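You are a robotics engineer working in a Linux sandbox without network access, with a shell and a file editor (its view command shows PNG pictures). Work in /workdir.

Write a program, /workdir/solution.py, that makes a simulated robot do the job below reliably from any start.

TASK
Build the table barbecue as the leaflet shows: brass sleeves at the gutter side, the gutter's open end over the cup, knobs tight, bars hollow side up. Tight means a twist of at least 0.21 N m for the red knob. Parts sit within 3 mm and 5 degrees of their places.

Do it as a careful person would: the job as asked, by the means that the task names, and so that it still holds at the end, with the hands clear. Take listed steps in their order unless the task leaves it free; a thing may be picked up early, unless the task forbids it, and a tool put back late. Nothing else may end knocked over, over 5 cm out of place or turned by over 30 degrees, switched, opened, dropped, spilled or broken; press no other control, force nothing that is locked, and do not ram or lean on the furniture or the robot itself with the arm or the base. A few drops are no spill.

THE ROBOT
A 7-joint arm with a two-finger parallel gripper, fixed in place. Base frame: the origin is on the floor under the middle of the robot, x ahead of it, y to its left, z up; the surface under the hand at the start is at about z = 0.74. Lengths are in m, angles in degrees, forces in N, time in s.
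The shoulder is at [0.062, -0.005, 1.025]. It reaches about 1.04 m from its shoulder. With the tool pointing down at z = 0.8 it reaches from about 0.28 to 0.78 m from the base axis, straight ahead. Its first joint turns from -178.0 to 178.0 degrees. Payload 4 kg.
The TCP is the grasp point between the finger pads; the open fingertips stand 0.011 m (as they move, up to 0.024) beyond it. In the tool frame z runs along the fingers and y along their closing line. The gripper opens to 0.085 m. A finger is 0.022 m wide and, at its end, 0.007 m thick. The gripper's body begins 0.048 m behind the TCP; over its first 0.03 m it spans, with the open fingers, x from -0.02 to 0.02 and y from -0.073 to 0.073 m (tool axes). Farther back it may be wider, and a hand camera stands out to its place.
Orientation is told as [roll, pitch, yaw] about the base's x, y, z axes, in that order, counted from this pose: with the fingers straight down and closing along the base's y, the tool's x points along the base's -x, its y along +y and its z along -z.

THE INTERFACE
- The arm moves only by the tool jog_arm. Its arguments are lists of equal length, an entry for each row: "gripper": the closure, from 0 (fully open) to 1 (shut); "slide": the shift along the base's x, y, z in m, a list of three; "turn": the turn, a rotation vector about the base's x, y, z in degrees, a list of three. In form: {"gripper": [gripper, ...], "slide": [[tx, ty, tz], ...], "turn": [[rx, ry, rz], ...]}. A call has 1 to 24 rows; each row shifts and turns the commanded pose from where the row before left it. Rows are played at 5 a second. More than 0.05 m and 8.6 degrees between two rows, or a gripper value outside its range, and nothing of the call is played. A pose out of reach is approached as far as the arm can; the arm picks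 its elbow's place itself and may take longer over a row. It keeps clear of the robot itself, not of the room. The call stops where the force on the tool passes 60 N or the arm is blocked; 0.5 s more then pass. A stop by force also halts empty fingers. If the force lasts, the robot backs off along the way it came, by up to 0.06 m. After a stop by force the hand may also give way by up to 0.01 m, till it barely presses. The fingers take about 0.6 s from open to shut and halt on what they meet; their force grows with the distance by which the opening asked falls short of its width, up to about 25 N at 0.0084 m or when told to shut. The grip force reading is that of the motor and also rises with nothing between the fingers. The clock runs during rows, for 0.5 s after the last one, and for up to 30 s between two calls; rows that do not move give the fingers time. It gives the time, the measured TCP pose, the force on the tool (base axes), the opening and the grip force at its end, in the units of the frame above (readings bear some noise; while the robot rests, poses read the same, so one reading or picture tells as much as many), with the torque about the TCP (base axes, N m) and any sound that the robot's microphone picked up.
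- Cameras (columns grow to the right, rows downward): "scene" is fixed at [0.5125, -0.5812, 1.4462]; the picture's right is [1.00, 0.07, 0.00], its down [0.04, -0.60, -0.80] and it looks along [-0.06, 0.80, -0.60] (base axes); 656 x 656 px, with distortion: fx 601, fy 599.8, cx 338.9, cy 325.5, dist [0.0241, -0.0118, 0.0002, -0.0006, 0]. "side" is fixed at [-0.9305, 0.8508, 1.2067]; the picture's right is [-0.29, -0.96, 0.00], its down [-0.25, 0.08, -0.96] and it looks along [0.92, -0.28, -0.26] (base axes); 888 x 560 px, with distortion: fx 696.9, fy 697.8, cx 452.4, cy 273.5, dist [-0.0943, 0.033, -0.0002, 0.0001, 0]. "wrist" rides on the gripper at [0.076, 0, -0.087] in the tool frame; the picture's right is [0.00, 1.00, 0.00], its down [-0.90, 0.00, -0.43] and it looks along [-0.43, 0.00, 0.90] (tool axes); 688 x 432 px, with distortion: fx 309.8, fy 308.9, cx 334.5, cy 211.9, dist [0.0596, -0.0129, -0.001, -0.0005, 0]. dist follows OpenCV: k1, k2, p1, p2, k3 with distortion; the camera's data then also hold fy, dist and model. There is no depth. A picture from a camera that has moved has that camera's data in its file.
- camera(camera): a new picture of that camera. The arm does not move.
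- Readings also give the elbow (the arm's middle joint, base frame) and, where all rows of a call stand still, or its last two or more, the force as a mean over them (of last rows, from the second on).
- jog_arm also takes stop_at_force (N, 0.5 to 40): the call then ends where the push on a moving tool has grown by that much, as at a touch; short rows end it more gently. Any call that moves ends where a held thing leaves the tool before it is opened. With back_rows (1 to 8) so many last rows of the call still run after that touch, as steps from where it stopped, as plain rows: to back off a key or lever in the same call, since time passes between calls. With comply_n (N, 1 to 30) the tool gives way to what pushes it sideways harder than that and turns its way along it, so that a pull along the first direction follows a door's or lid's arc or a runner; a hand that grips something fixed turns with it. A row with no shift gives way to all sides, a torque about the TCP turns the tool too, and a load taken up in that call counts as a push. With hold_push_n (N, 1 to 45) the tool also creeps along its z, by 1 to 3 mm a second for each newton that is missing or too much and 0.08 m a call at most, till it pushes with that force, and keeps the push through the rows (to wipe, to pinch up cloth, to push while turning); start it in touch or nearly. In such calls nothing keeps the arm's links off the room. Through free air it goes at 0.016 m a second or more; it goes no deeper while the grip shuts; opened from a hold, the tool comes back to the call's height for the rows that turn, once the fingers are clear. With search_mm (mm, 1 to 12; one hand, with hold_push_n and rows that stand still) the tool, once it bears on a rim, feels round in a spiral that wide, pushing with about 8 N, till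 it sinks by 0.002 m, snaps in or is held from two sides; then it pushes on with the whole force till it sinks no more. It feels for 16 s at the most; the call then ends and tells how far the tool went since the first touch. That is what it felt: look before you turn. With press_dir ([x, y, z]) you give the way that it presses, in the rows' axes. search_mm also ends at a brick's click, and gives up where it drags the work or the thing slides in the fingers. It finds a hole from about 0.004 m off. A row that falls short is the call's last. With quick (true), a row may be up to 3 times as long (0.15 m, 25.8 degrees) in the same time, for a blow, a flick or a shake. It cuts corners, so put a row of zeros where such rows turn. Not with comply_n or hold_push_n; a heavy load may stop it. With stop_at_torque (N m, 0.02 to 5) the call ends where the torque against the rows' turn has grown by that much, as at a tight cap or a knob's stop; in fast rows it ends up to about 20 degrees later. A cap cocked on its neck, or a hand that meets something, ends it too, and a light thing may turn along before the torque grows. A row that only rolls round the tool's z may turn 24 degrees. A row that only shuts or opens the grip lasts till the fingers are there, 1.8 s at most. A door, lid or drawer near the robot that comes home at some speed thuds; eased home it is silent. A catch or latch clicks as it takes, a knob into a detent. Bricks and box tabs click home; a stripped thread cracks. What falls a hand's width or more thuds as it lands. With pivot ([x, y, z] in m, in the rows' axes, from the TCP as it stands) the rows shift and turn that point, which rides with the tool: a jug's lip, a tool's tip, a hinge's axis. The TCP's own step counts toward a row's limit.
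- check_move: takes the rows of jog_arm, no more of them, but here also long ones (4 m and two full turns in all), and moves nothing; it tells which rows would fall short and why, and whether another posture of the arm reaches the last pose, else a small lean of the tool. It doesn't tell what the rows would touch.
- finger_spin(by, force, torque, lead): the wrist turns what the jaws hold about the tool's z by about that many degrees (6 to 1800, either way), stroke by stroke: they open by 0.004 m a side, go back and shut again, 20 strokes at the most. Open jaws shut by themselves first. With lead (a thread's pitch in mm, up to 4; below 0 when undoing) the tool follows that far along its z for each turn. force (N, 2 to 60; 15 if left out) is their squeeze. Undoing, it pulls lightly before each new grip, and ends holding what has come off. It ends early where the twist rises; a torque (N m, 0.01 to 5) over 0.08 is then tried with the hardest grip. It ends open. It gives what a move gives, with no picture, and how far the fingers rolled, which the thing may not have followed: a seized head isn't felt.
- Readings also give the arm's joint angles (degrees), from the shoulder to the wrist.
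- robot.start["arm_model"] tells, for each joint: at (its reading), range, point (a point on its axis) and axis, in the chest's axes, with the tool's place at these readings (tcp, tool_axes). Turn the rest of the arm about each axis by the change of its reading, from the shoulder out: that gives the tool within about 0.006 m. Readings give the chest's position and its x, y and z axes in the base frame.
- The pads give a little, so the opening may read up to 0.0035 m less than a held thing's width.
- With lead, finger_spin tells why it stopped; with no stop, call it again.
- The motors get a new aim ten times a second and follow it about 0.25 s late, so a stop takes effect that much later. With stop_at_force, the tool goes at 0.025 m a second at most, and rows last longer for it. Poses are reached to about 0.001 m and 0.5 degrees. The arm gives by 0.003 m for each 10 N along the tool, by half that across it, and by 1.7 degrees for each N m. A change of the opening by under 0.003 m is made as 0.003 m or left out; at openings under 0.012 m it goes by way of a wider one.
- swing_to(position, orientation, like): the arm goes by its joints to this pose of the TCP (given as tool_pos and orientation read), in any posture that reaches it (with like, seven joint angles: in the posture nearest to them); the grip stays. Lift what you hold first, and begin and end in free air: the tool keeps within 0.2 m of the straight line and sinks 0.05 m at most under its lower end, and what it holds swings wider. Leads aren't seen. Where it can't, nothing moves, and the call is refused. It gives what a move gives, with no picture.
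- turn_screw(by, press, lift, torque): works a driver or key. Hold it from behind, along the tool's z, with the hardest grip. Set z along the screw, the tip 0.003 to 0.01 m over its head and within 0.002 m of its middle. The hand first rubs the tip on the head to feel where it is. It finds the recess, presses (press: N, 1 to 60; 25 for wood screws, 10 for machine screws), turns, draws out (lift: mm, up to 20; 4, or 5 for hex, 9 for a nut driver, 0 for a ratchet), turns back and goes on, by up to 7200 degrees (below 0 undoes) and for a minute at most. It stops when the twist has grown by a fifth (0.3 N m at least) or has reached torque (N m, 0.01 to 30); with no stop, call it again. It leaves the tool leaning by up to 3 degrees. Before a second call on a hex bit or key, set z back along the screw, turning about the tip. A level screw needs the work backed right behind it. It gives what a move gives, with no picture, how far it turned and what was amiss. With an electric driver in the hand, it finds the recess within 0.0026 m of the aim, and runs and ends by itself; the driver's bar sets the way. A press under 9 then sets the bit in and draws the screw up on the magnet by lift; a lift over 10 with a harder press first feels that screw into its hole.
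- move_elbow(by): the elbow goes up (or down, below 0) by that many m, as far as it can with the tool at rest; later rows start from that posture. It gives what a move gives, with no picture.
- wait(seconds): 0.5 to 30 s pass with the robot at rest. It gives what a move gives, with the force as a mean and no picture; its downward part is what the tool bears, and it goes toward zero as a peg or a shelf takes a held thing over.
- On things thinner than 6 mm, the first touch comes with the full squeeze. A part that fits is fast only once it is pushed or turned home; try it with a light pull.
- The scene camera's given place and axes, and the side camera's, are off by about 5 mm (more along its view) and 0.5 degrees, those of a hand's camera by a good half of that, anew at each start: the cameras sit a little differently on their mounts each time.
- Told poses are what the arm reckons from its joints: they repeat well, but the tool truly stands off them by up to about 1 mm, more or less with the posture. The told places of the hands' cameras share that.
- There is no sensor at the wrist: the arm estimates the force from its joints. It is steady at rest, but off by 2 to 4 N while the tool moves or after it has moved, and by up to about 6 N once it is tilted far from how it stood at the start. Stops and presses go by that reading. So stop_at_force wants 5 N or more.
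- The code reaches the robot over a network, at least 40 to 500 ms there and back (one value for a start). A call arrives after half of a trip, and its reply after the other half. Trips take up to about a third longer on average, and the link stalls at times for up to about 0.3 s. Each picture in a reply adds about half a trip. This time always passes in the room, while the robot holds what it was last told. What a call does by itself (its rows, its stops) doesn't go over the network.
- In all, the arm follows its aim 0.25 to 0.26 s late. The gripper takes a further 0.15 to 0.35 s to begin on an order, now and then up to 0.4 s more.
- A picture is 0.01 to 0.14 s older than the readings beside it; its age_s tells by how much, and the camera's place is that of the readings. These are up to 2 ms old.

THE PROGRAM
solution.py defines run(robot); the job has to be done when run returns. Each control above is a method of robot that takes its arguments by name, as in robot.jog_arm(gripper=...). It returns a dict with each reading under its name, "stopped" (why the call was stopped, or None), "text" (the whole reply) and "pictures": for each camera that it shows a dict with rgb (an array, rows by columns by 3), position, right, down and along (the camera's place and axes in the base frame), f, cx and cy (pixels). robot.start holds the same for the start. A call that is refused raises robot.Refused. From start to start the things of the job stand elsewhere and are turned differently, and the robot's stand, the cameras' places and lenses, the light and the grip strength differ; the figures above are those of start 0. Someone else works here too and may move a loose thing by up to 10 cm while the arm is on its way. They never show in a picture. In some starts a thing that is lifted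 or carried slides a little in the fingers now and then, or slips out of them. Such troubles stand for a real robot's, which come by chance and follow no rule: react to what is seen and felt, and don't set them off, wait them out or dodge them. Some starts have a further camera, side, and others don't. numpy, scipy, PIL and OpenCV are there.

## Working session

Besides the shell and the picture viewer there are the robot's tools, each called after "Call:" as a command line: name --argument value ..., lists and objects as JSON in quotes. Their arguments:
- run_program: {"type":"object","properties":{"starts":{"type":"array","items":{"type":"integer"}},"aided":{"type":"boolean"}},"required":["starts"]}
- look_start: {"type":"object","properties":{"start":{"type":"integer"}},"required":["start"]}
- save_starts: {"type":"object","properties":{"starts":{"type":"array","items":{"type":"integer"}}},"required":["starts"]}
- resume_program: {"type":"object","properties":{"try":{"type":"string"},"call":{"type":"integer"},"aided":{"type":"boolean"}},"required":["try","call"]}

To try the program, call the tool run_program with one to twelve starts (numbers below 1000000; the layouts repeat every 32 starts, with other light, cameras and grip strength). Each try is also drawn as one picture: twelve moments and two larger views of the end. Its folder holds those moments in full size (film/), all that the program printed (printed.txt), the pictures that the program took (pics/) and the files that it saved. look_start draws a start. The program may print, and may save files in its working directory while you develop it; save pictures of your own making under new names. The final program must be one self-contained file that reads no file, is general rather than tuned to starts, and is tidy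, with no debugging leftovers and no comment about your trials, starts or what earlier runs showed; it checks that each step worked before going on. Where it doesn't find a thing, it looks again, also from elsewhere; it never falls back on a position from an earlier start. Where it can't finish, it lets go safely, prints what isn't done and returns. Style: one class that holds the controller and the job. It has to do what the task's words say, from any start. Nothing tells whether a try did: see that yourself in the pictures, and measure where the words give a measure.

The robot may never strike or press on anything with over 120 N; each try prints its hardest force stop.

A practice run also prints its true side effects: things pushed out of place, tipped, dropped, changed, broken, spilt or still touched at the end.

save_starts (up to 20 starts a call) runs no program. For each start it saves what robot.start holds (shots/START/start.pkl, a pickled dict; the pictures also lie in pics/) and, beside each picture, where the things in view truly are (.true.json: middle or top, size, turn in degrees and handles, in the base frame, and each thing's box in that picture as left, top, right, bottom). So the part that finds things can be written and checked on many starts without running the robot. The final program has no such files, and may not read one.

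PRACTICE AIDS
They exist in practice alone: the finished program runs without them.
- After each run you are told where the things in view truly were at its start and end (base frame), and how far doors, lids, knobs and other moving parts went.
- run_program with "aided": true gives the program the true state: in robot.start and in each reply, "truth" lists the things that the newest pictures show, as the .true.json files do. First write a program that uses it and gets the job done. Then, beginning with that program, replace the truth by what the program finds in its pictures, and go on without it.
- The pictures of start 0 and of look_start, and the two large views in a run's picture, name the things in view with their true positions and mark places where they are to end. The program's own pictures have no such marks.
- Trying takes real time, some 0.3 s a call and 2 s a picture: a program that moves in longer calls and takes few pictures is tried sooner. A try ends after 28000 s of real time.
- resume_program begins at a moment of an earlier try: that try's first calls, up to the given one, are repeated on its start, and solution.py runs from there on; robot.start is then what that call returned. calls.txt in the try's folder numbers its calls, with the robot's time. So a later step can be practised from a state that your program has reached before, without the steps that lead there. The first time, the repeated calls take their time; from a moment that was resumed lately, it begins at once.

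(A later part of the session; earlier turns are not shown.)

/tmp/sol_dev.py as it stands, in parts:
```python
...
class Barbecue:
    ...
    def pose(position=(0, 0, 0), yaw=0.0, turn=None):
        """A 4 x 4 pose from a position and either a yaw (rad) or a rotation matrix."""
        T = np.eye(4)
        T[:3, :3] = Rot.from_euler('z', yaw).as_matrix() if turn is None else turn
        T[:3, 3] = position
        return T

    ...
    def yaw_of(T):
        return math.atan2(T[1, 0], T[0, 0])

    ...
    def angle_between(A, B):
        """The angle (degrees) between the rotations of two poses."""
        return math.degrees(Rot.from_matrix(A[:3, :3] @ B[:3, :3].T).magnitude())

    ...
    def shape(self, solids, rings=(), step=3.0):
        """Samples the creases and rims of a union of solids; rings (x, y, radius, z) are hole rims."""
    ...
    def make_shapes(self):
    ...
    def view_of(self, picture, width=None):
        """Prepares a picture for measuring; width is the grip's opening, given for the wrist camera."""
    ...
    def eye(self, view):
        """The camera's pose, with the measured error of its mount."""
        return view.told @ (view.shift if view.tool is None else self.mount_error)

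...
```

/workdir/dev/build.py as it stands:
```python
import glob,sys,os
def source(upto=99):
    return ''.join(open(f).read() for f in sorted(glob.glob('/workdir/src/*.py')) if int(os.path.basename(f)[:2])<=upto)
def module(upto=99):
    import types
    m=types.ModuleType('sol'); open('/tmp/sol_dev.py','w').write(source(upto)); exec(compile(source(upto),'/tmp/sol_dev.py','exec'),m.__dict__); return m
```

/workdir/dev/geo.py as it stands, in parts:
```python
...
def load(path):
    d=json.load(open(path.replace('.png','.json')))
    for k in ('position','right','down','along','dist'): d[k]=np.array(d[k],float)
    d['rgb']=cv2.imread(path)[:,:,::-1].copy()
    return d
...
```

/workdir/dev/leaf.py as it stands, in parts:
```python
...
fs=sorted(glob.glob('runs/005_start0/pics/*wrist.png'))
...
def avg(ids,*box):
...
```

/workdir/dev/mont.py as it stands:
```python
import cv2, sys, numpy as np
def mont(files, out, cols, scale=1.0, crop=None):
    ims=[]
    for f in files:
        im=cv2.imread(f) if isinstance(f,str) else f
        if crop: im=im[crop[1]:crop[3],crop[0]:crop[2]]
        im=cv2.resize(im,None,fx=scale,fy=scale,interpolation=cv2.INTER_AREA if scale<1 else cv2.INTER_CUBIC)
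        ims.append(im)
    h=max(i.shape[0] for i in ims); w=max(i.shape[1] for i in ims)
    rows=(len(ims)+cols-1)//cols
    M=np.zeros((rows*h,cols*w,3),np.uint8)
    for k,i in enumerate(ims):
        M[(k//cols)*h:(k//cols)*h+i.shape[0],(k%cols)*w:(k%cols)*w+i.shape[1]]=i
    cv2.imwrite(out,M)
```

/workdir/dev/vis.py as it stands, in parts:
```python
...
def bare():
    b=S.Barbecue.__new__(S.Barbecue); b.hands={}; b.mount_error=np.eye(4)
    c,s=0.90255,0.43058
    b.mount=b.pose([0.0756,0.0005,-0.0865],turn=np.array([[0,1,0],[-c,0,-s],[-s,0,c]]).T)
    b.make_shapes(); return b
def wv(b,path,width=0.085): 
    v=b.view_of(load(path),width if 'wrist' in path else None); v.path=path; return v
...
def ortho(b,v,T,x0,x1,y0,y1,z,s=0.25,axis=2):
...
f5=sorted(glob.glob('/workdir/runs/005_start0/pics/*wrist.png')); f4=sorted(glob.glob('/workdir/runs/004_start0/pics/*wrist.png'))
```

```bash
cd /workdir; cut -c1-360 runs/007_start0/printed.txt | grep -v chest | head -62
```

```text
pic 1 leaf [0.6511 0.4066 0.867 ] ['stopped', 'text', 'taken', 'pictures']
pic 2 leaf [0.6506 0.408  0.8668] 
pic 3 leaf [0.6471 0.4116 0.8699] 
pic 4 leaf [0.55   0.5181 0.8676] 
pic 5 bar side [0.3153 0.4023 1.0437] 
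pic 6 bar side [0.2752 0.3854 0.9565] 
hold
[0.2181, 0.462, 0.8906] [1.1, -12.9, 124.7]
 row (0, 0, 0) (0, 0, 0) 1 {} 29.4 [0.2182, 0.4621, 0.8906] [1.1, -12.9, 124.7] [-0.4, 0.9, -1.5] 0.0852 0.1 None
 row (0, 0, 0) (0, 0, 0) 1 {} 30.6 [0.2182, 0.4621, 0.8906] [1.1, -12.9, 124.7] [-0.5, 0.9, -1.3] 0.0852 0.1 None
 row (0, 0, 0) (0, 0, 0) 1 {} 31.7 [0.2182, 0.4621, 0.8906] [1.1, -12.9, 124.7] [-0.5, 0.9, -1.4] 0.0852 0.0 None
 row (0.0003, 0, 0) (0, 0, 0) 1 {} 32.8 [0.2182, 0.4621, 0.8906] [1.1, -12.9, 124.7] [-0.3, 0.9, -1.6] 0.0852 0.2 None
 row (0.0003, 0, 0) (0, 0, 0) 1 {} 33.9 [0.2192, 0.462, 0.8907] [1.1, -12.9, 124.7] [-0.6, 1.1, -1.5] 0.0852 0.1 None
 row (0.0003, 0, 0) (0, 0, 0) 1 {} 35.0 [0.2192, 0.462, 0.8907] [1.1, -12.9, 124.7] [-0.5, 1.1, -1.3] 0.0852 0.0 None
 row (0.0003, 0, 0) (0, 0, 0) 1 {} 36.9 [0.22, 0.4614, 0.8907] [1.1, -12.9, 124.7] [-1.4, 1.1, -0.8] 0.0852 0.0 None
 row (-0.0003, 0, 0) (0, 0, 0) 1 {} 38.2 [0.2191, 0.4627, 0.8903] [1.1, -12.9, 124.7] [-1.0, 0.3, -1.0] 0.0852 0.1 None
 row (-0.0003, 0, 0) (0, 0, 0) 1 {} 39.2 [0.2191, 0.4627, 0.8904] [1.1, -12.9, 124.7] [-1.1, 0.3, -1.0] 0.0852 0.1 None
 row (-0.0003, 0, 0) (0, 0, 0) 1 {} 40.4 [0.2191, 0.4627, 0.8904] [1.1, -12.9, 124.7] [-1.0, 0.4, -1.0] 0.0852 0.0 None
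 row (-0.0003, 0, 0) (0, 0, 0) 1 {} 41.5 [0.2177, 0.4625, 0.8908] [1.1, -12.9, 124.8] [-0.3, -0.2, -0.5] 0.0852 0.0 None
 row (0, 0, 0) (0, 0, 0.1) 1 {} 42.6 [0.2178, 0.4625, 0.8908] [1.1, -12.9, 124.7] [-0.3, -0.2, -0.6] 0.0852 0.0 None
 row (0, 0, 0) (0, 0, 0.1) 1 {} 43.8 [0.2178, 0.4625, 0.8908] [1.1, -12.9, 124.7] [-0.3, -0.3, -0.6] 0.0852 0.1 None
 row (0, 0, 0) (0, 0, 0.1) 1 {} 45.1 [0.2189, 0.4614, 0.8906] [1.1, -12.9, 124.7] [-1.0, 1.6, -0.9] 0.0852 0.0 None
 row (0, 0, 0) (0, 0, 0.1) 1 {} 46.2 [0.2189, 0.4615, 0.8906] [1.1, -12.9, 124.7] [-1.1, 1.7, -0.8] 0.0852 0.0 None
 row (0, 0, 0) (0, 0, -0.1) 1 {} 47.5 [0.2191, 0.4616, 0.8908] [1.5, -13.2, 124.1] [0.7, 0.7, -0.5] 0.0852 0.0 None
 row (0, 0, 0) (0, 0, -0.1) 1 {} 48.6 [0.2191, 0.4614, 0.8909] [1.4, -13.1, 124.1] [-0.3, 0.9, -0.5] 0.0852 0.1 None
 row (0, 0, 0) (0, 0, -0.1) 1 {} 49.7 [0.2189, 0.4615, 0.8905] [1.5, -13.1, 124.1] [0.3, 0.1, -0.9] 0.0852 0.0 None
 row (0, 0, 0) (0.1, 0, 0) 1 {} 50.9 [0.2191, 0.4614, 0.8908] [1.5, -13.2, 124.1] [-1.4, 0.5, -1.4] 0.0852 0.1 None
 row (0, 0, 0) (0.1, 0, 0) 1 {} 52.0 [0.2189, 0.4615, 0.8906] [1.5, -13.2, 124.1] [-1.4, 0.5, -1.5] 0.0852 0.1 None
 row (0, 0, 0) (0.1, 0, 0) 1 {} 53.1 [0.219, 0.4615, 0.8907] [1.5, -13.2, 124.1] [-1.2, 0.5, -1.4] 0.0852 0.1 None
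 row (0, 0, 0) (0, 0, 0) 3 {} 54.6 [0.2189, 0.4615, 0.8907] [1.5, -13.2, 124.1] [-1.2, 0.4, -1.2] 0.0852 0.0 None
 row (0, 0, 0) (0, 0, 0) 1 {} 56.3 [0.219, 0.4615, 0.8907] [1.5, -13.2, 124.1] [-1.2, 0.4, -1.3] 0.068 0.0 None
pic 7 grip 0.20 [0.2741 0.3855 0.9579] 
 row (0, 0, 0) (0, 0, 0) 1 {} 58.5 [0.219, 0.4615, 0.8906] [1.5, -13.2, 124.1] [-1.2, 0.4, -1.3] 0.0552 0.1 None
pic 8 grip 0.35 [0.2741 0.3855 0.9579] 
 row (0, 0, 0) (0, 0, 0) 1 {} 60.5 [0.219, 0.4615, 0.8906] [1.5, -13.2, 124.1] [-1.2, 0.5, -1.5] 0.042 0.1 None
pic 9 grip 0.50 [0.2741 0.3855 0.9579] 
 row (0, 0, 0) (0, 0, 0) 1 {} 62.6 [0.219, 0.4615, 0.8906] [1.5, -13.2, 124.1] [-1.2, 0.6, -1.3] 0.034 0.1 None
pic 10 grip 0.60 [0.2741 0.3855 0.9579] 
 row (0, 0, 0) (0, 0, 0) 1 {} 64.8 [0.219, 0.4615, 0.8906] [1.5, -13.2, 124.1] [-1.2, 0.4, -1.4] 0.0252 0.0 None
pic 11 grip 0.70 [0.2741 0.3855 0.9579] 
 row (0, 0, 0) (0, 0, 0) 1 {} 67.0 [0.2189, 0.4615, 0.8907] [1.5, -13.2, 124.1] [-1.1, 0.5, -1.5] 0.0212 0.1 None
pic 12 grip 0.75 [0.2741 0.3855 0.9579] 
 row (0, 0, 0) (0, 0, 0) 1 {} 69.1 [0.219, 0.4615, 0.8907] [1.5, -13.2, 124.1] [-1.1, 0.5, -1.5] 0.0172 0.0 None
pic 13 grip 0.80 [0.2741 0.3855 0.9579] 
 row (0, 0, 0) (0, 0, 0) 1 {} 71.3 [0.219, 0.4615, 0.8907] [1.5, -13.2, 124.1] [-1.1, 0.4, -1.5] 0.0 19.4 None
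pic 14 grip 1.00 [0.2741 0.3855 0.9579] 
 row (0, 0, 0) (0, 0, 0) 3 {} 74.8 [0.2203, 0.4607, 0.8902] [1.5, -13.2, 124.1] [-1.3, 0.8, -0.4] 0.0 19.1 None
 row (0, 0, -0.002) (0, 0, 0) 15 {'stop_at_force': 6} 78.8 [0.2198, 0.4588, 0.8618] [1.1, -12.9, 124.2] [0.2, -0.2, -0.3] 0.0 19.5 None
time: 78.8
tool_pos: [0.2198, 0.4588, 0.8618]
orientation: [1.1, -12.9, 124.2]
force: [0.2, -0.2, -0.3]
ft_torque: [0.17, -0.18, 0.01]
gripper_width: 0.0
gripper_force: 19.5
joint angles: [31.7, 96.9, -124.1, 99.9, 91.6, 111.7, 175.4]
elbow: [0.424, 0.2069, 0.9789]
joints allow a turn about the tool's z of: [350.0, 0.0]
 row (0, 0, 0) (0, 0, 0) 3 {} 80.3 [0.2197, 0.4589, 0.8617] [1.1, -12.9, 124.2] [0.1, -0.1, -0.2] 0.0 19.4 None
 row (0, 0, 0.001) (0, 0, 0) 1 {} 81.5 [0.2197, 0.4588, 0.8627] [1.1, -12.9, 124.2] [0.7, -0.4, 0.1] 0.0 19.5 None
 row (0, 0, 0.001) (0, 0, 0) 1 {} 82.7 [0.2193, 0.4601, 0.8637] [1.1, -13.0, 124.2] [-0.1, -1.0, -0.3] 0.0 19.6 None
 row (0, 0, 0.001) (0, 0, 0) 1 {} 83.8 [0.2198, 0.4596, 0.8657] [1.1, -13.0, 124.2] [-1.0, 0.0, -1.1] 0.0 19.6 None
```

```bash
cd /workdir; cat > dev/t4.py <<'E'
import leaf
from leaf import *
leaf.fs[:]=sorted(glob.glob('runs/007_start0/pics/*wrist.png'))
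a=avg([1],0.29,0.39,0.010,0.085); b=avg([4],0.135,0.235,0.010,0.085)
cv2.imwrite('v/a.png',np.hstack([a,b]))
E
python3 dev/t4.py
```

```text
(no output)
```

View /workdir/v/a.png

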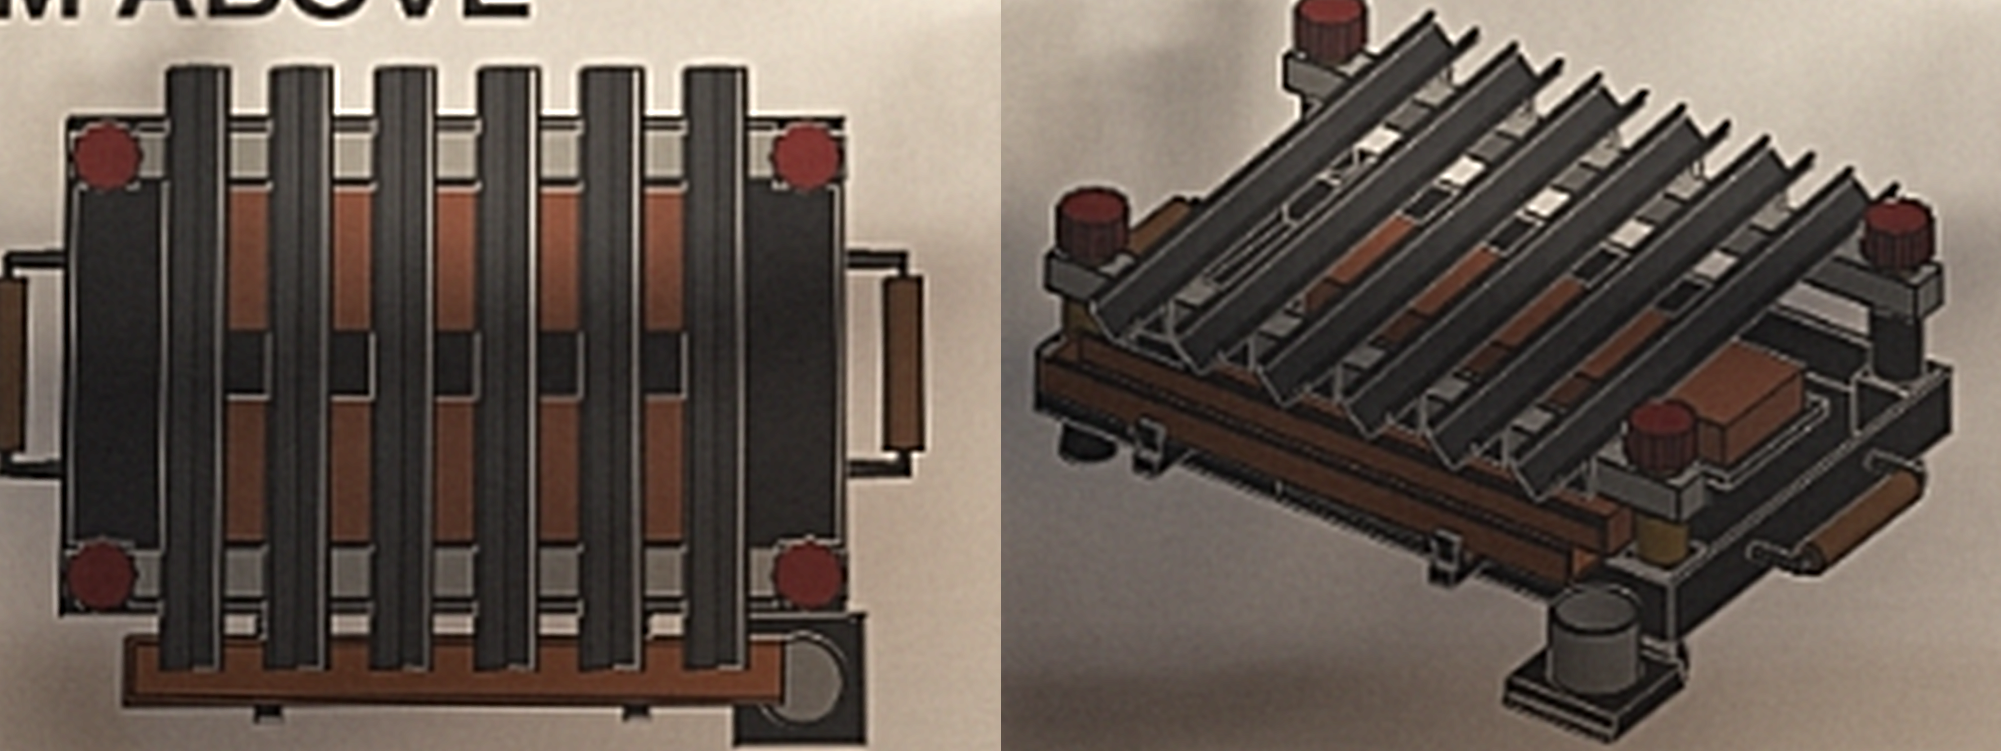

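```bash
cd /workdir; cat > src/40_arm.py <<'E'
    # ------------------------------------------------------------------ arm

    def hand_pose(self, position, yaw, lean=(0, 0, 0)):
        """The tool pose with the fingers down, turned by yaw and then leant by a rotation vector."""
        turn = Rot.from_rotvec(lean) * Rot.from_euler('z', yaw)
        return self.pose(position, turn=turn.as_matrix() @ FINGERS_DOWN)

    def yaw_and_lean(self, T):
        axis = np.cross(-UP, T[:3, 2])
        size = np.linalg.norm(axis)
        lean = axis * math.atan2(size, -T[2, 2]) / max(size, 1e-9)
        return self.yaw_of(Rot.from_rotvec(-lean).as_matrix() @ T[:3, :3] @ FINGERS_DOWN), lean

    def bearing(self, position):
        return math.atan2(position[1] - self.shoulder[1], position[0] - self.shoulder[0])

    def wrist_turn(self, T):
        """About the last joint's angle (rad) at a tool pose; 0 has the camera away from the robot."""
        return wrap(self.yaw_and_lean(T)[0] - self.bearing(T[:3, 3]) + math.pi)

    def stretch(self, T):
        """The distance from the shoulder to the wrist at a tool pose."""
        return np.linalg.norm(T[:3, 3] - HAND_LENGTH * T[:3, 2] - self.shoulder)

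    def reachable(self, T):
        return STRETCH[0] < self.stretch(T) < STRETCH[1] and abs(self.wrist_turn(T)) < WRIST_TURN

    def note(self, reply):
        """Keeps a reply's readings; where the arm stopped or fell short, it is aimed where it is."""
        self.state = reply
        turn = Rot.from_euler('xyz', reply['orientation'], degrees=True).as_matrix() @ FINGERS_DOWN
        self.tool = self.pose(reply['tool_pos'], turn=turn)
        self.width = reply['gripper_width']
        if reply['stopped'] or self.aim is None or not self.near(self.tool, self.aim, 6 * MM, 3):
            self.aim = self.tool.copy()
        return reply

    def near(self, A, B, distance, degrees):
        return np.linalg.norm(A[:3, 3] - B[:3, 3]) < distance and self.angle_between(A, B) < degrees

    def path(self, start, goal, pace):
        """Poses from start to goal, pace (m) apart at most, round the shoulder and clear of the wrist's stop."""
        (yaw0, lean0), (yaw1, lean1) = self.yaw_and_lean(start), self.yaw_and_lean(goal)
        p0, p1 = start[:3, 3], goal[:3, 3]
        sweep = wrap(self.bearing(p1) - self.bearing(p0))
        wrist = self.wrist_turn(start)
        if abs(wrist) > 2.4 and start is self.aim:
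            joint = self.state['joint angles'][6] * DEG
            wrist = joint + wrap(wrist - joint)
        turn = self.wrist_turn(goal) - wrist + sweep
        if self.angle_between(start, goal) < 3 and abs(sweep) < 0.1:
            turn = wrap(yaw1 - yaw0)
        r0, r1 = (np.linalg.norm((p - self.shoulder)[:2]) for p in (p0, p1))
        length = math.hypot(np.linalg.norm(p1 - p0), 0.3 * sweep * max(r0, r1) * (abs(sweep) > 0.5))
        n = max(1, math.ceil(length / pace - 1e-6), math.ceil((abs(turn) + np.linalg.norm(lean1 - lean0)) / (8 * DEG)))
        poses = []
        for t in np.arange(1, n + 1) / n:
            p = p0 + t * (p1 - p0)
            if abs(sweep) > 0.5:
                a, r = self.bearing(p0) + t * sweep, r0 + t * (r1 - r0)
                p[:2] = self.shoulder[:2] + r * np.array([math.cos(a), math.sin(a)])
            poses.append(self.hand_pose(p, yaw0 + t * turn, lean0 + t * (lean1 - lean0)))
        return poses

    def play(self, poses, **options):
        """Sends poses as rows; returns why the arm stopped, or None."""
        for k in range(0, len(poses), 24):
            chain = [self.aim] + poses[k:k + 24]
            steps = list(zip(chain, chain[1:]))
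            self.aim = chain[-1]
            self.note(self.robot.jog_arm(
                gripper=[self.closure] * len(steps),
                slide=[(b[:3, 3] - a[:3, 3]).tolist() for a, b in steps],
                turn=[Rot.from_matrix(b[:3, :3] @ a[:3, :3].T).as_rotvec(degrees=True).tolist() for a, b in steps],
                **options))
            if self.state['stopped'] or self.aim is not chain[-1]:
                return self.state['stopped'] or 'fell short'
        return None

    def move(self, *goals, pace=0.04, **options):
        poses = []
        for goal in goals:
            poses += self.path(poses[-1] if poses else self.aim, goal, pace)
        return self.play(poses, **options)

    @staticmethod
    def shifted(T, shift):
        T = T.copy()
        T[:3, 3] += shift
        return T

    def set_opening(self, width):
        self.closure = float(np.clip(1 - width / FULL_OPENING, 0, 1))
        self.play([self.aim])

    def look(self, camera='wrist'):
        picture = self.robot.camera(camera=camera)['pictures'][camera]
        return self.view_of(picture, self.width if camera == 'wrist' else None)

E
cat > src/00_head.py <<'E'
"""Builds the table barbecue as its leaflet shows."""
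import math
from types import SimpleNamespace as Obj

import cv2
import numpy as np
from scipy.spatial import ConvexHull
from scipy.spatial.transform import Rotation as Rot

MM = 0.001
DEG = math.pi / 180
UP = np.array([0.0, 0.0, 1.0])
TABLE = 0.74
MOUNT_SPREAD = (3 * MM,) * 3 + (0.4 * DEG,) * 3
FINGERS_DOWN = np.diag([-1.0, 1.0, -1.0])
FULL_OPENING = 0.085
HAND_LENGTH = 0.3095
STRETCH = (0.26, 0.715)
WRIST_TURN = 150 * DEG


def wrap(angle):
    return (angle + math.pi) % (2 * math.pi) - math.pi


class Barbecue:
    """The controller and the job."""

    def __init__(self, robot):
        self.robot = robot
        start = robot.start
        model = start['arm_model']
        self.shoulder = np.array(start['chest position']) + [model['point'][0][0], model['point'][0][1], 0]
        self.aim = None
        self.note(start)
        self.closure = 0.0
        self.mount, self.mount_error = np.eye(4), np.eye(4)
        self.mount = np.linalg.inv(self.tool) @ self.view_of(start['pictures']['wrist']).told
        self.hands = {}
        self.make_shapes()

E
cat > dev/mk.py <<'E'
import sys; sys.path.insert(0,'/workdir/dev')
import build
open('/workdir/solution.py','w').write(build.source(int(sys.argv[2]) if len(sys.argv)>2 else 98)+'\n'+open(sys.argv[1]).read())
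E
cat > dev/x1.py <<'E'
def run(robot):
    b=Barbecue(robot)
    f=np.array([.707,.707,0]); l=np.array([-.707,.707,0]); z=UP
    def H(p,yaw,pitch=0): 
        y=yaw*DEG; return b.hand_pose(p,y,pitch*DEG*np.array([-np.sin(y),np.cos(y),0]))
    def err(tag):
        print(tag,np.round((b.tool[:3,3]-b.aim[:3,3])/MM,1),np.round(Rot.from_matrix(b.tool[:3,:3]@b.aim[:3,:3].T).as_rotvec(degrees=True),2),b.state['force'],b.state['stopped'])
    def look(t,d,yaw,pitch):
        T=H([0,0,0],yaw,pitch); T[:3,3]=np.array(t)-d*T[:3,:3]@[-0.3,0,0.954]-T[:3,:3]@[0.076,0,-0.087]; print(b.move(T)); b.look()
    bar=np.array([0.216,0.524,0.75])
    b.move(H(bar+0.2*z-0.05*l,-225))
    look(bar+0.08*f,0.19,-225,-22); look(bar-0.08*f,0.19,-225,-22); look(bar,0.2,-225,-22)
    b.move(H(bar+0.2*z,-135)); b.look()
    look(bar-0.1*f,0.16,-135,0)
    b.move(H(bar+0.2*z,-135))
    for p,yaw in (([0.6,0.28,0.80],-135),([0.34,0.53,0.87],-45)):
        b.move(H(np.array(p)+0.08*z,yaw))
        for pace in (0.02,0.005):
            for i in range(3):
                b.move(H(np.array(p)+0.02*z,yaw),H(p,yaw),pace=pace); err('rep %.3f'%pace)
        b.play([b.aim]*5); err('rest')
        for i in range(4):
            b.move(b.shifted(b.aim,-0.002*z),pace=0.001); err('down')
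        b.move(H(np.array(p)+0.08*z,yaw))
    b.move(H([0.6,0.28,0.90],-135))
    for w in (0.085,0.055,0.035,0.026,0.021,0.018):
        b.set_opening(w); b.look()
    for w in (0.0,0.02,0.035,0.055,0.085):
        b.set_opening(w); b.move(H([0.6,0.27,0.775],-135)); b.play([b.aim]*3); f0=b.state['force']
        b.move(H([0.6,0.27,0.745],-135),pace=0.002,stop_at_force=6); print('touch',b.width,b.state['tool_pos'],f0,b.state['force'],b.state['stopped'])
        b.play([b.aim]*3); err('after'); b.move(b.shifted(b.aim,0.015*z)); err('up')
    print(b.state)
E
python3 dev/mk.py dev/x1.py
```

```text
(no output)
```

Call:
run_program --starts '[0]'

```text
start 0: the program ran to its end; ended at 139 s after 82 calls; force stops 0; side effects: none; picture: runs/008_start0/film.png
truly, at the start (base frame, m): firebrick middle [0.531, 0.184, 0.751], turned 42.0 degrees; firebrick middle [0.628, 0.124, 0.751], turned 54.0 degrees; fat cup middle [0.767, 0.257, 0.757], turned 20.0 degrees; fat gutter middle [0.304, 0.382, 0.75], turned -45.0 degrees; notched rail middle [0.773, 0.02, 0.748], turned -125.0 degrees; short brass sleeve middle [0.165, 0.404, 0.751], turned 41.0 degrees; short brass sleeve middle [0.267, 0.338, 0.751], turned 5.0 degrees; notched rail middle [0.716, 0.076, 0.748], turned 42.0 degrees; long black sleeve middle [0.288, 0.25, 0.756], turned -8.0 degrees; long black sleeve middle [0.447, 0.29, 0.756], turned -81.0 degrees; grill bar middle [0.216, 0.524, 0.751], turned -45.0 degrees; grill bar middle [0.198, 0.569, 0.751], turned -46.0 degrees; grill bar middle [0.167, 0.61, 0.751], turned -48.0 degrees; grill bar middle [0.119, 0.638, 0.751], turned -43.0 degrees; grill bar middle [0.103, 0.719, 0.751], turned -53.0 degrees; grill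 bar middle [0.041, 0.784, 0.751], turned 134.0 degrees
truly, at the end (base frame, m): firebrick middle [0.531, 0.183, 0.751], turned 42.0 degrees; firebrick middle [0.628, 0.124, 0.751], turned 54.0 degrees; fat cup middle [0.767, 0.257, 0.757], turned 20.0 degrees; fat gutter middle [0.304, 0.382, 0.75], turned -45.0 degrees; notched rail middle [0.773, 0.02, 0.748], turned -125.0 degrees; short brass sleeve middle [0.165, 0.404, 0.751], turned 41.0 degrees; short brass sleeve middle [0.267, 0.338, 0.751], turned 5.0 degrees; notched rail middle [0.716, 0.076, 0.748], turned 42.0 degrees; long black sleeve middle [0.288, 0.25, 0.756], turned -8.0 degrees; long black sleeve middle [0.447, 0.29, 0.756], turned -81.0 degrees; grill bar middle [0.216, 0.524, 0.751], turned -45.0 degrees; grill bar middle [0.198, 0.569, 0.751], turned -46.0 degrees; grill bar middle [0.167, 0.61, 0.751], turned -48.0 degrees; grill bar middle [0.119, 0.638, 0.751], turned -43.0 degrees; grill bar middle [0.103, 0.719, 0.751], turned -53.0 degrees; grill bar middle [0.041, 0.784, 0.751], turned 134.0 degrees
row's line, as far along as the tool got
after [ 0.4 -0.3  0.1] [ 0.14 -0.14 -0.  ] [-1.3, 4.6, 2.5] None
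up [-0.7 -1.  -1.1] [ 0.07 -0.07 -0.  ] [-0.9, 0.6, -0.7] None
touch 0.02 [0.5999, 0.2692, 0.7859] [-5.2, -1.9, 18.4] [-2.5, -0.2, 3.9] stopped in row 4: the force on the tool changed by as much as was asked; the commanded pose now lies on the row's line, as far along as the tool got
after [-0.1  0.1  0. ] [-0.   -0.14  0.  ] [-1.0, 0.4, 3.3] None
up [ 0.5  0.8 -0.6] [ 0.14 -0.14  0.  ] [-0.8, 0.8, -0.9] None
touch 0.0356 [0.6046, 0.2663, 0.7827] [-1.6, -2.9, 12.0] [-3.0, 2.1, 3.9] stopped in row 4: the force on the tool changed by as much as was asked; the commanded pose now lies on the row's line, as far along as the tool got
after [ 0.2 -0.2 -0.4] [-0.07  0.07  0.  ] [-2.9, 2.5, 4.2] None
up [ 1.1 -0.9 -1.5] [ 0.  -0.   0.1] [0.1, 0.5, 0.0] None
touch 0.0556 [0.6035, 0.2666, 0.7804] [-1.4, -1.5, 12.0] [-2.3, 1.2, 2.8] stopped in row 4: the force on the tool changed by as much as was asked; the commanded pose now lies on the row's line, as far along as the tool got
after [-0.1  0.   0.1] [ 0.14 -0.   -0.1 ] [-2.4, 1.2, 2.7] None
up [ 0.5 -0.6 -0.2] [0.21 0.07 0.  ] [-0.4, 0.6, -1.3] None
touch 0.0852 [0.601, 0.2701, 0.7508] [-0.7, 0.5, 0.2] [-1.3, 1.2, 1.6] stopped in row 15: the force on the tool changed by as much as was asked; the commanded pose now lies on the row's line, as far along as the tool got
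after [0.2 0.  0. ] [0. 0. 0.] [-0.9, 1.4, 1.4] None
up [-0.5 -0.4 -0.5] [ 0.14 -0.    0.  ] [-0.7, 0.9, -1.5] None
{'stopped': None, 'text': "time: 138.4\ntool_pos: [0.6005, 0.2697, 0.7653]\norientation: [-0.1, 0.3, -135.1]\nforce: [-0.7, 0.9, -1.5]\nft_torque: [0.1, -0.11, 0.06]\ngripper_width: 0.0848\ngripper_force: 0.0\njoint angles: [24.6, 56.2, -3.5, 70.0, 3.4, 53.7, 16.4]\nelbow: [0.3799, 0.1409, 1.259]\njoints allow a turn about the tool's z of: [230.0, -190.0]\nchest position: [-0.0001, -0.0001, 1.0248]\nchest axes: [[1.0, 0.0, 0.0], [0.0, 1.0, 0.0], [0.0, 0.0, 1.0]]", 'time': 138.4, 'tool_pos': [0.6005, 0.2697, 0.7653], 'orientation': [-0.1, 0.3, -135.1], 'force': [-0.7, 0.9, -1.5], 'ft_torque': [0.1, -0.11, 0.06], 'gripper_width': 0.0848, 'gripper_force': 0.0, 'joint angles': [24.6, 56.2, -3.5, 70.0, 3.4, 53.7, 16.4], 'elbow': [0.3799, 0.1409, 1.259], "joints allow a turn about the tool's z of": [230.0, -190.0], 'chest position': [-0.0001, -0.0001, 1.0248], 'chest axes': [[1.0, 0.0, 0.0], [0.0, 1.0, 0.0], [0.0, 0.0, 1.0]], 'pictures': {}}
```

```bash
cd /workdir; cut -c1-200 runs/008_start0/printed.txt | head -30
```

```text
None
None
None
None
rep 0.020 [ 0.  -0.6  0.3] [-0.21  0.21 -0.1 ] [-1.8, 1.1, 0.2] None
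rep 0.020 [-0.3 -0.3  2.4] [-0.07  0.07 -0.1 ] [-0.7, 0.8, -0.4] None
rep 0.020 [ 0.  -0.4  1. ] [-0.14  0.14 -0.1 ] [-1.6, 1.9, 0.2] None
rep 0.005 [-0.2 -0.4  0.2] [-0.14  0.14 -0.1 ] [0.0, 1.5, 1.4] None
rep 0.005 [-0.2 -0.3  0.1] [-0.14  0.14 -0.1 ] [-0.6, 0.9, 1.0] None
rep 0.005 [-0.3 -0.2  0.7] [-0.14  0.14 -0.1 ] [-1.1, 1.4, 1.0] None
rest [-0.2 -0.1  1.2] [-0.14  0.14 -0.1 ] [-1.1, 1.4, 0.9] None
down [-0.1  0.   0.7] [-0.14  0.14 -0.1 ] [-0.4, 1.3, 0.2] None
down [-0.6 -0.7  1. ] [-0.14  0.14 -0.1 ] [-0.3, 2.0, 1.5] None
down [-0.5 -0.4  1.1] [-0.14  0.14 -0.1 ] [-0.9, 2.9, -0.1] None
down [-0.5 -0.3  1. ] [-0.14  0.14 -0.1 ] [-0.1, 0.5, 0.0] None
rep 0.020 [0.1 0.2 0.7] [ 0.07 -0.07  0.  ] [-0.6, 0.7, -1.5] None
rep 0.020 [ 0.3 -0.1  0.9] [0. 0. 0.] [-1.6, 1.1, -0.6] None
rep 0.020 [ 0.2 -0.4  0.8] [0. 0. 0.] [-0.4, 1.4, 0.2] None
rep 0.005 [ 0.1 -0.3 -0.2] [0. 0. 0.] [-0.1, 2.2, -0.1] None
rep 0.005 [0.3 0.  0. ] [0. 0. 0.] [-1.9, 0.2, 0.1] None
rep 0.005 [ 0.1 -0.7 -0.2] [-0.07  0.07  0.1 ] [0.1, 1.1, 0.2] None
rest [ 0.8 -0.8  0.6] [0. 0. 0.] [-1.5, 2.4, -0.1] None
down [ 0.7 -0.5  0.1] [0. 0. 0.] [0.2, 1.4, 0.9] None
down [ 0.7 -0.7  0.2] [0. 0. 0.] [-1.3, 0.9, 0.8] None
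down [-0.5 -0.3  0.1] [0. 0. 0.] [-0.6, -0.1, 0.1] None
down [-0.1 -0.4  0.1] [0. 0. 0.] [-0.8, 1.2, 0.5] None
touch 0.0 [0.6004, 0.2698, 0.7855] [-5.9, 0.3, 17.4] [-2.4, 2.9, 2.6] stopped in row 3: the force on the tool changed by as much as was asked; the commanded pose now lies on the row's line, as far alo
after [ 0.4 -0.3  0.1] [ 0.14 -0.14 -0.  ] [-1.3, 4.6, 2.5] None
up [-0.7 -1.  -1.1] [ 0.07 -0.07 -0.  ] [-0.9, 0.6, -0.7] None
touch 0.02 [0.5999, 0.2692, 0.7859] [-5.2, -1.9, 18.4] [-2.5, -0.2, 3.9] stopped in row 4: the force on the tool changed by as much as was asked; the commanded pose now lies on the row's line, as far 
```

```bash
cd /workdir; echo "f8=sorted(glob.glob('/workdir/runs/008_start0/pics/*wrist.png'))" >> dev/vis.py; cat > dev/t2.py <<'E'
from vis import *
b=bare(); T,b.mount_error=pickle.load(open('v/cal1.pkl','rb'))
ims=[]
Tb=b.pose([0.216,0.524,0.74],45*DEG)
ims.append(ortho(b,wv(b,f8[3]),Tb,-125,125,-15,35,-12,0.14,1))
ims.append(ortho(b,wv(b,f5[26]),Tb,-125,125,-15,35,-12,0.14,1))
Tr=b.pose([0.716,0.076,0.74],42*DEG)
ims.append(ortho(b,wv(b,f5[31]),Tr,-160,90,-10,40,9,0.14,1))
ims.append(ortho(b,wv(b,f5[30]),Tr,-160,90,-25,25,16,0.14,2))
a=np.vstack(ims)
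Tb=b.pose([0.103,0.719,0.74],37*DEG)
c=np.hstack([ortho(b,wv(b,f5[18]),Tb,-25,25,-10,35,-115,0.14,0),ortho(b,wv(b,f5[18]),b.pose([0.119,0.638,0.74],47*DEG),-25,25,-10,35,-95,0.14,0),
 ortho(b,wv(b,f5[28]),b.pose([0.3934,0.187,0.74],45*DEG),-25,25,-10,35,0,0.14,1),ortho(b,wv(b,f5[27]),b.pose([0.332,0.28,0.74],45*DEG),-25,25,-22.5,22.5,18,0.14,2),
 ortho(b,wv(b,f5[27]),b.pose([0.304,0.382,0.74],-45*DEG),-25,25,-10,35,125,0.14,0)])
cv2.imwrite('v/a.png',np.vstack([a,c[:,:a.shape[1]]]))
E
python3 dev/t2.py
```

```text
(no output)
```

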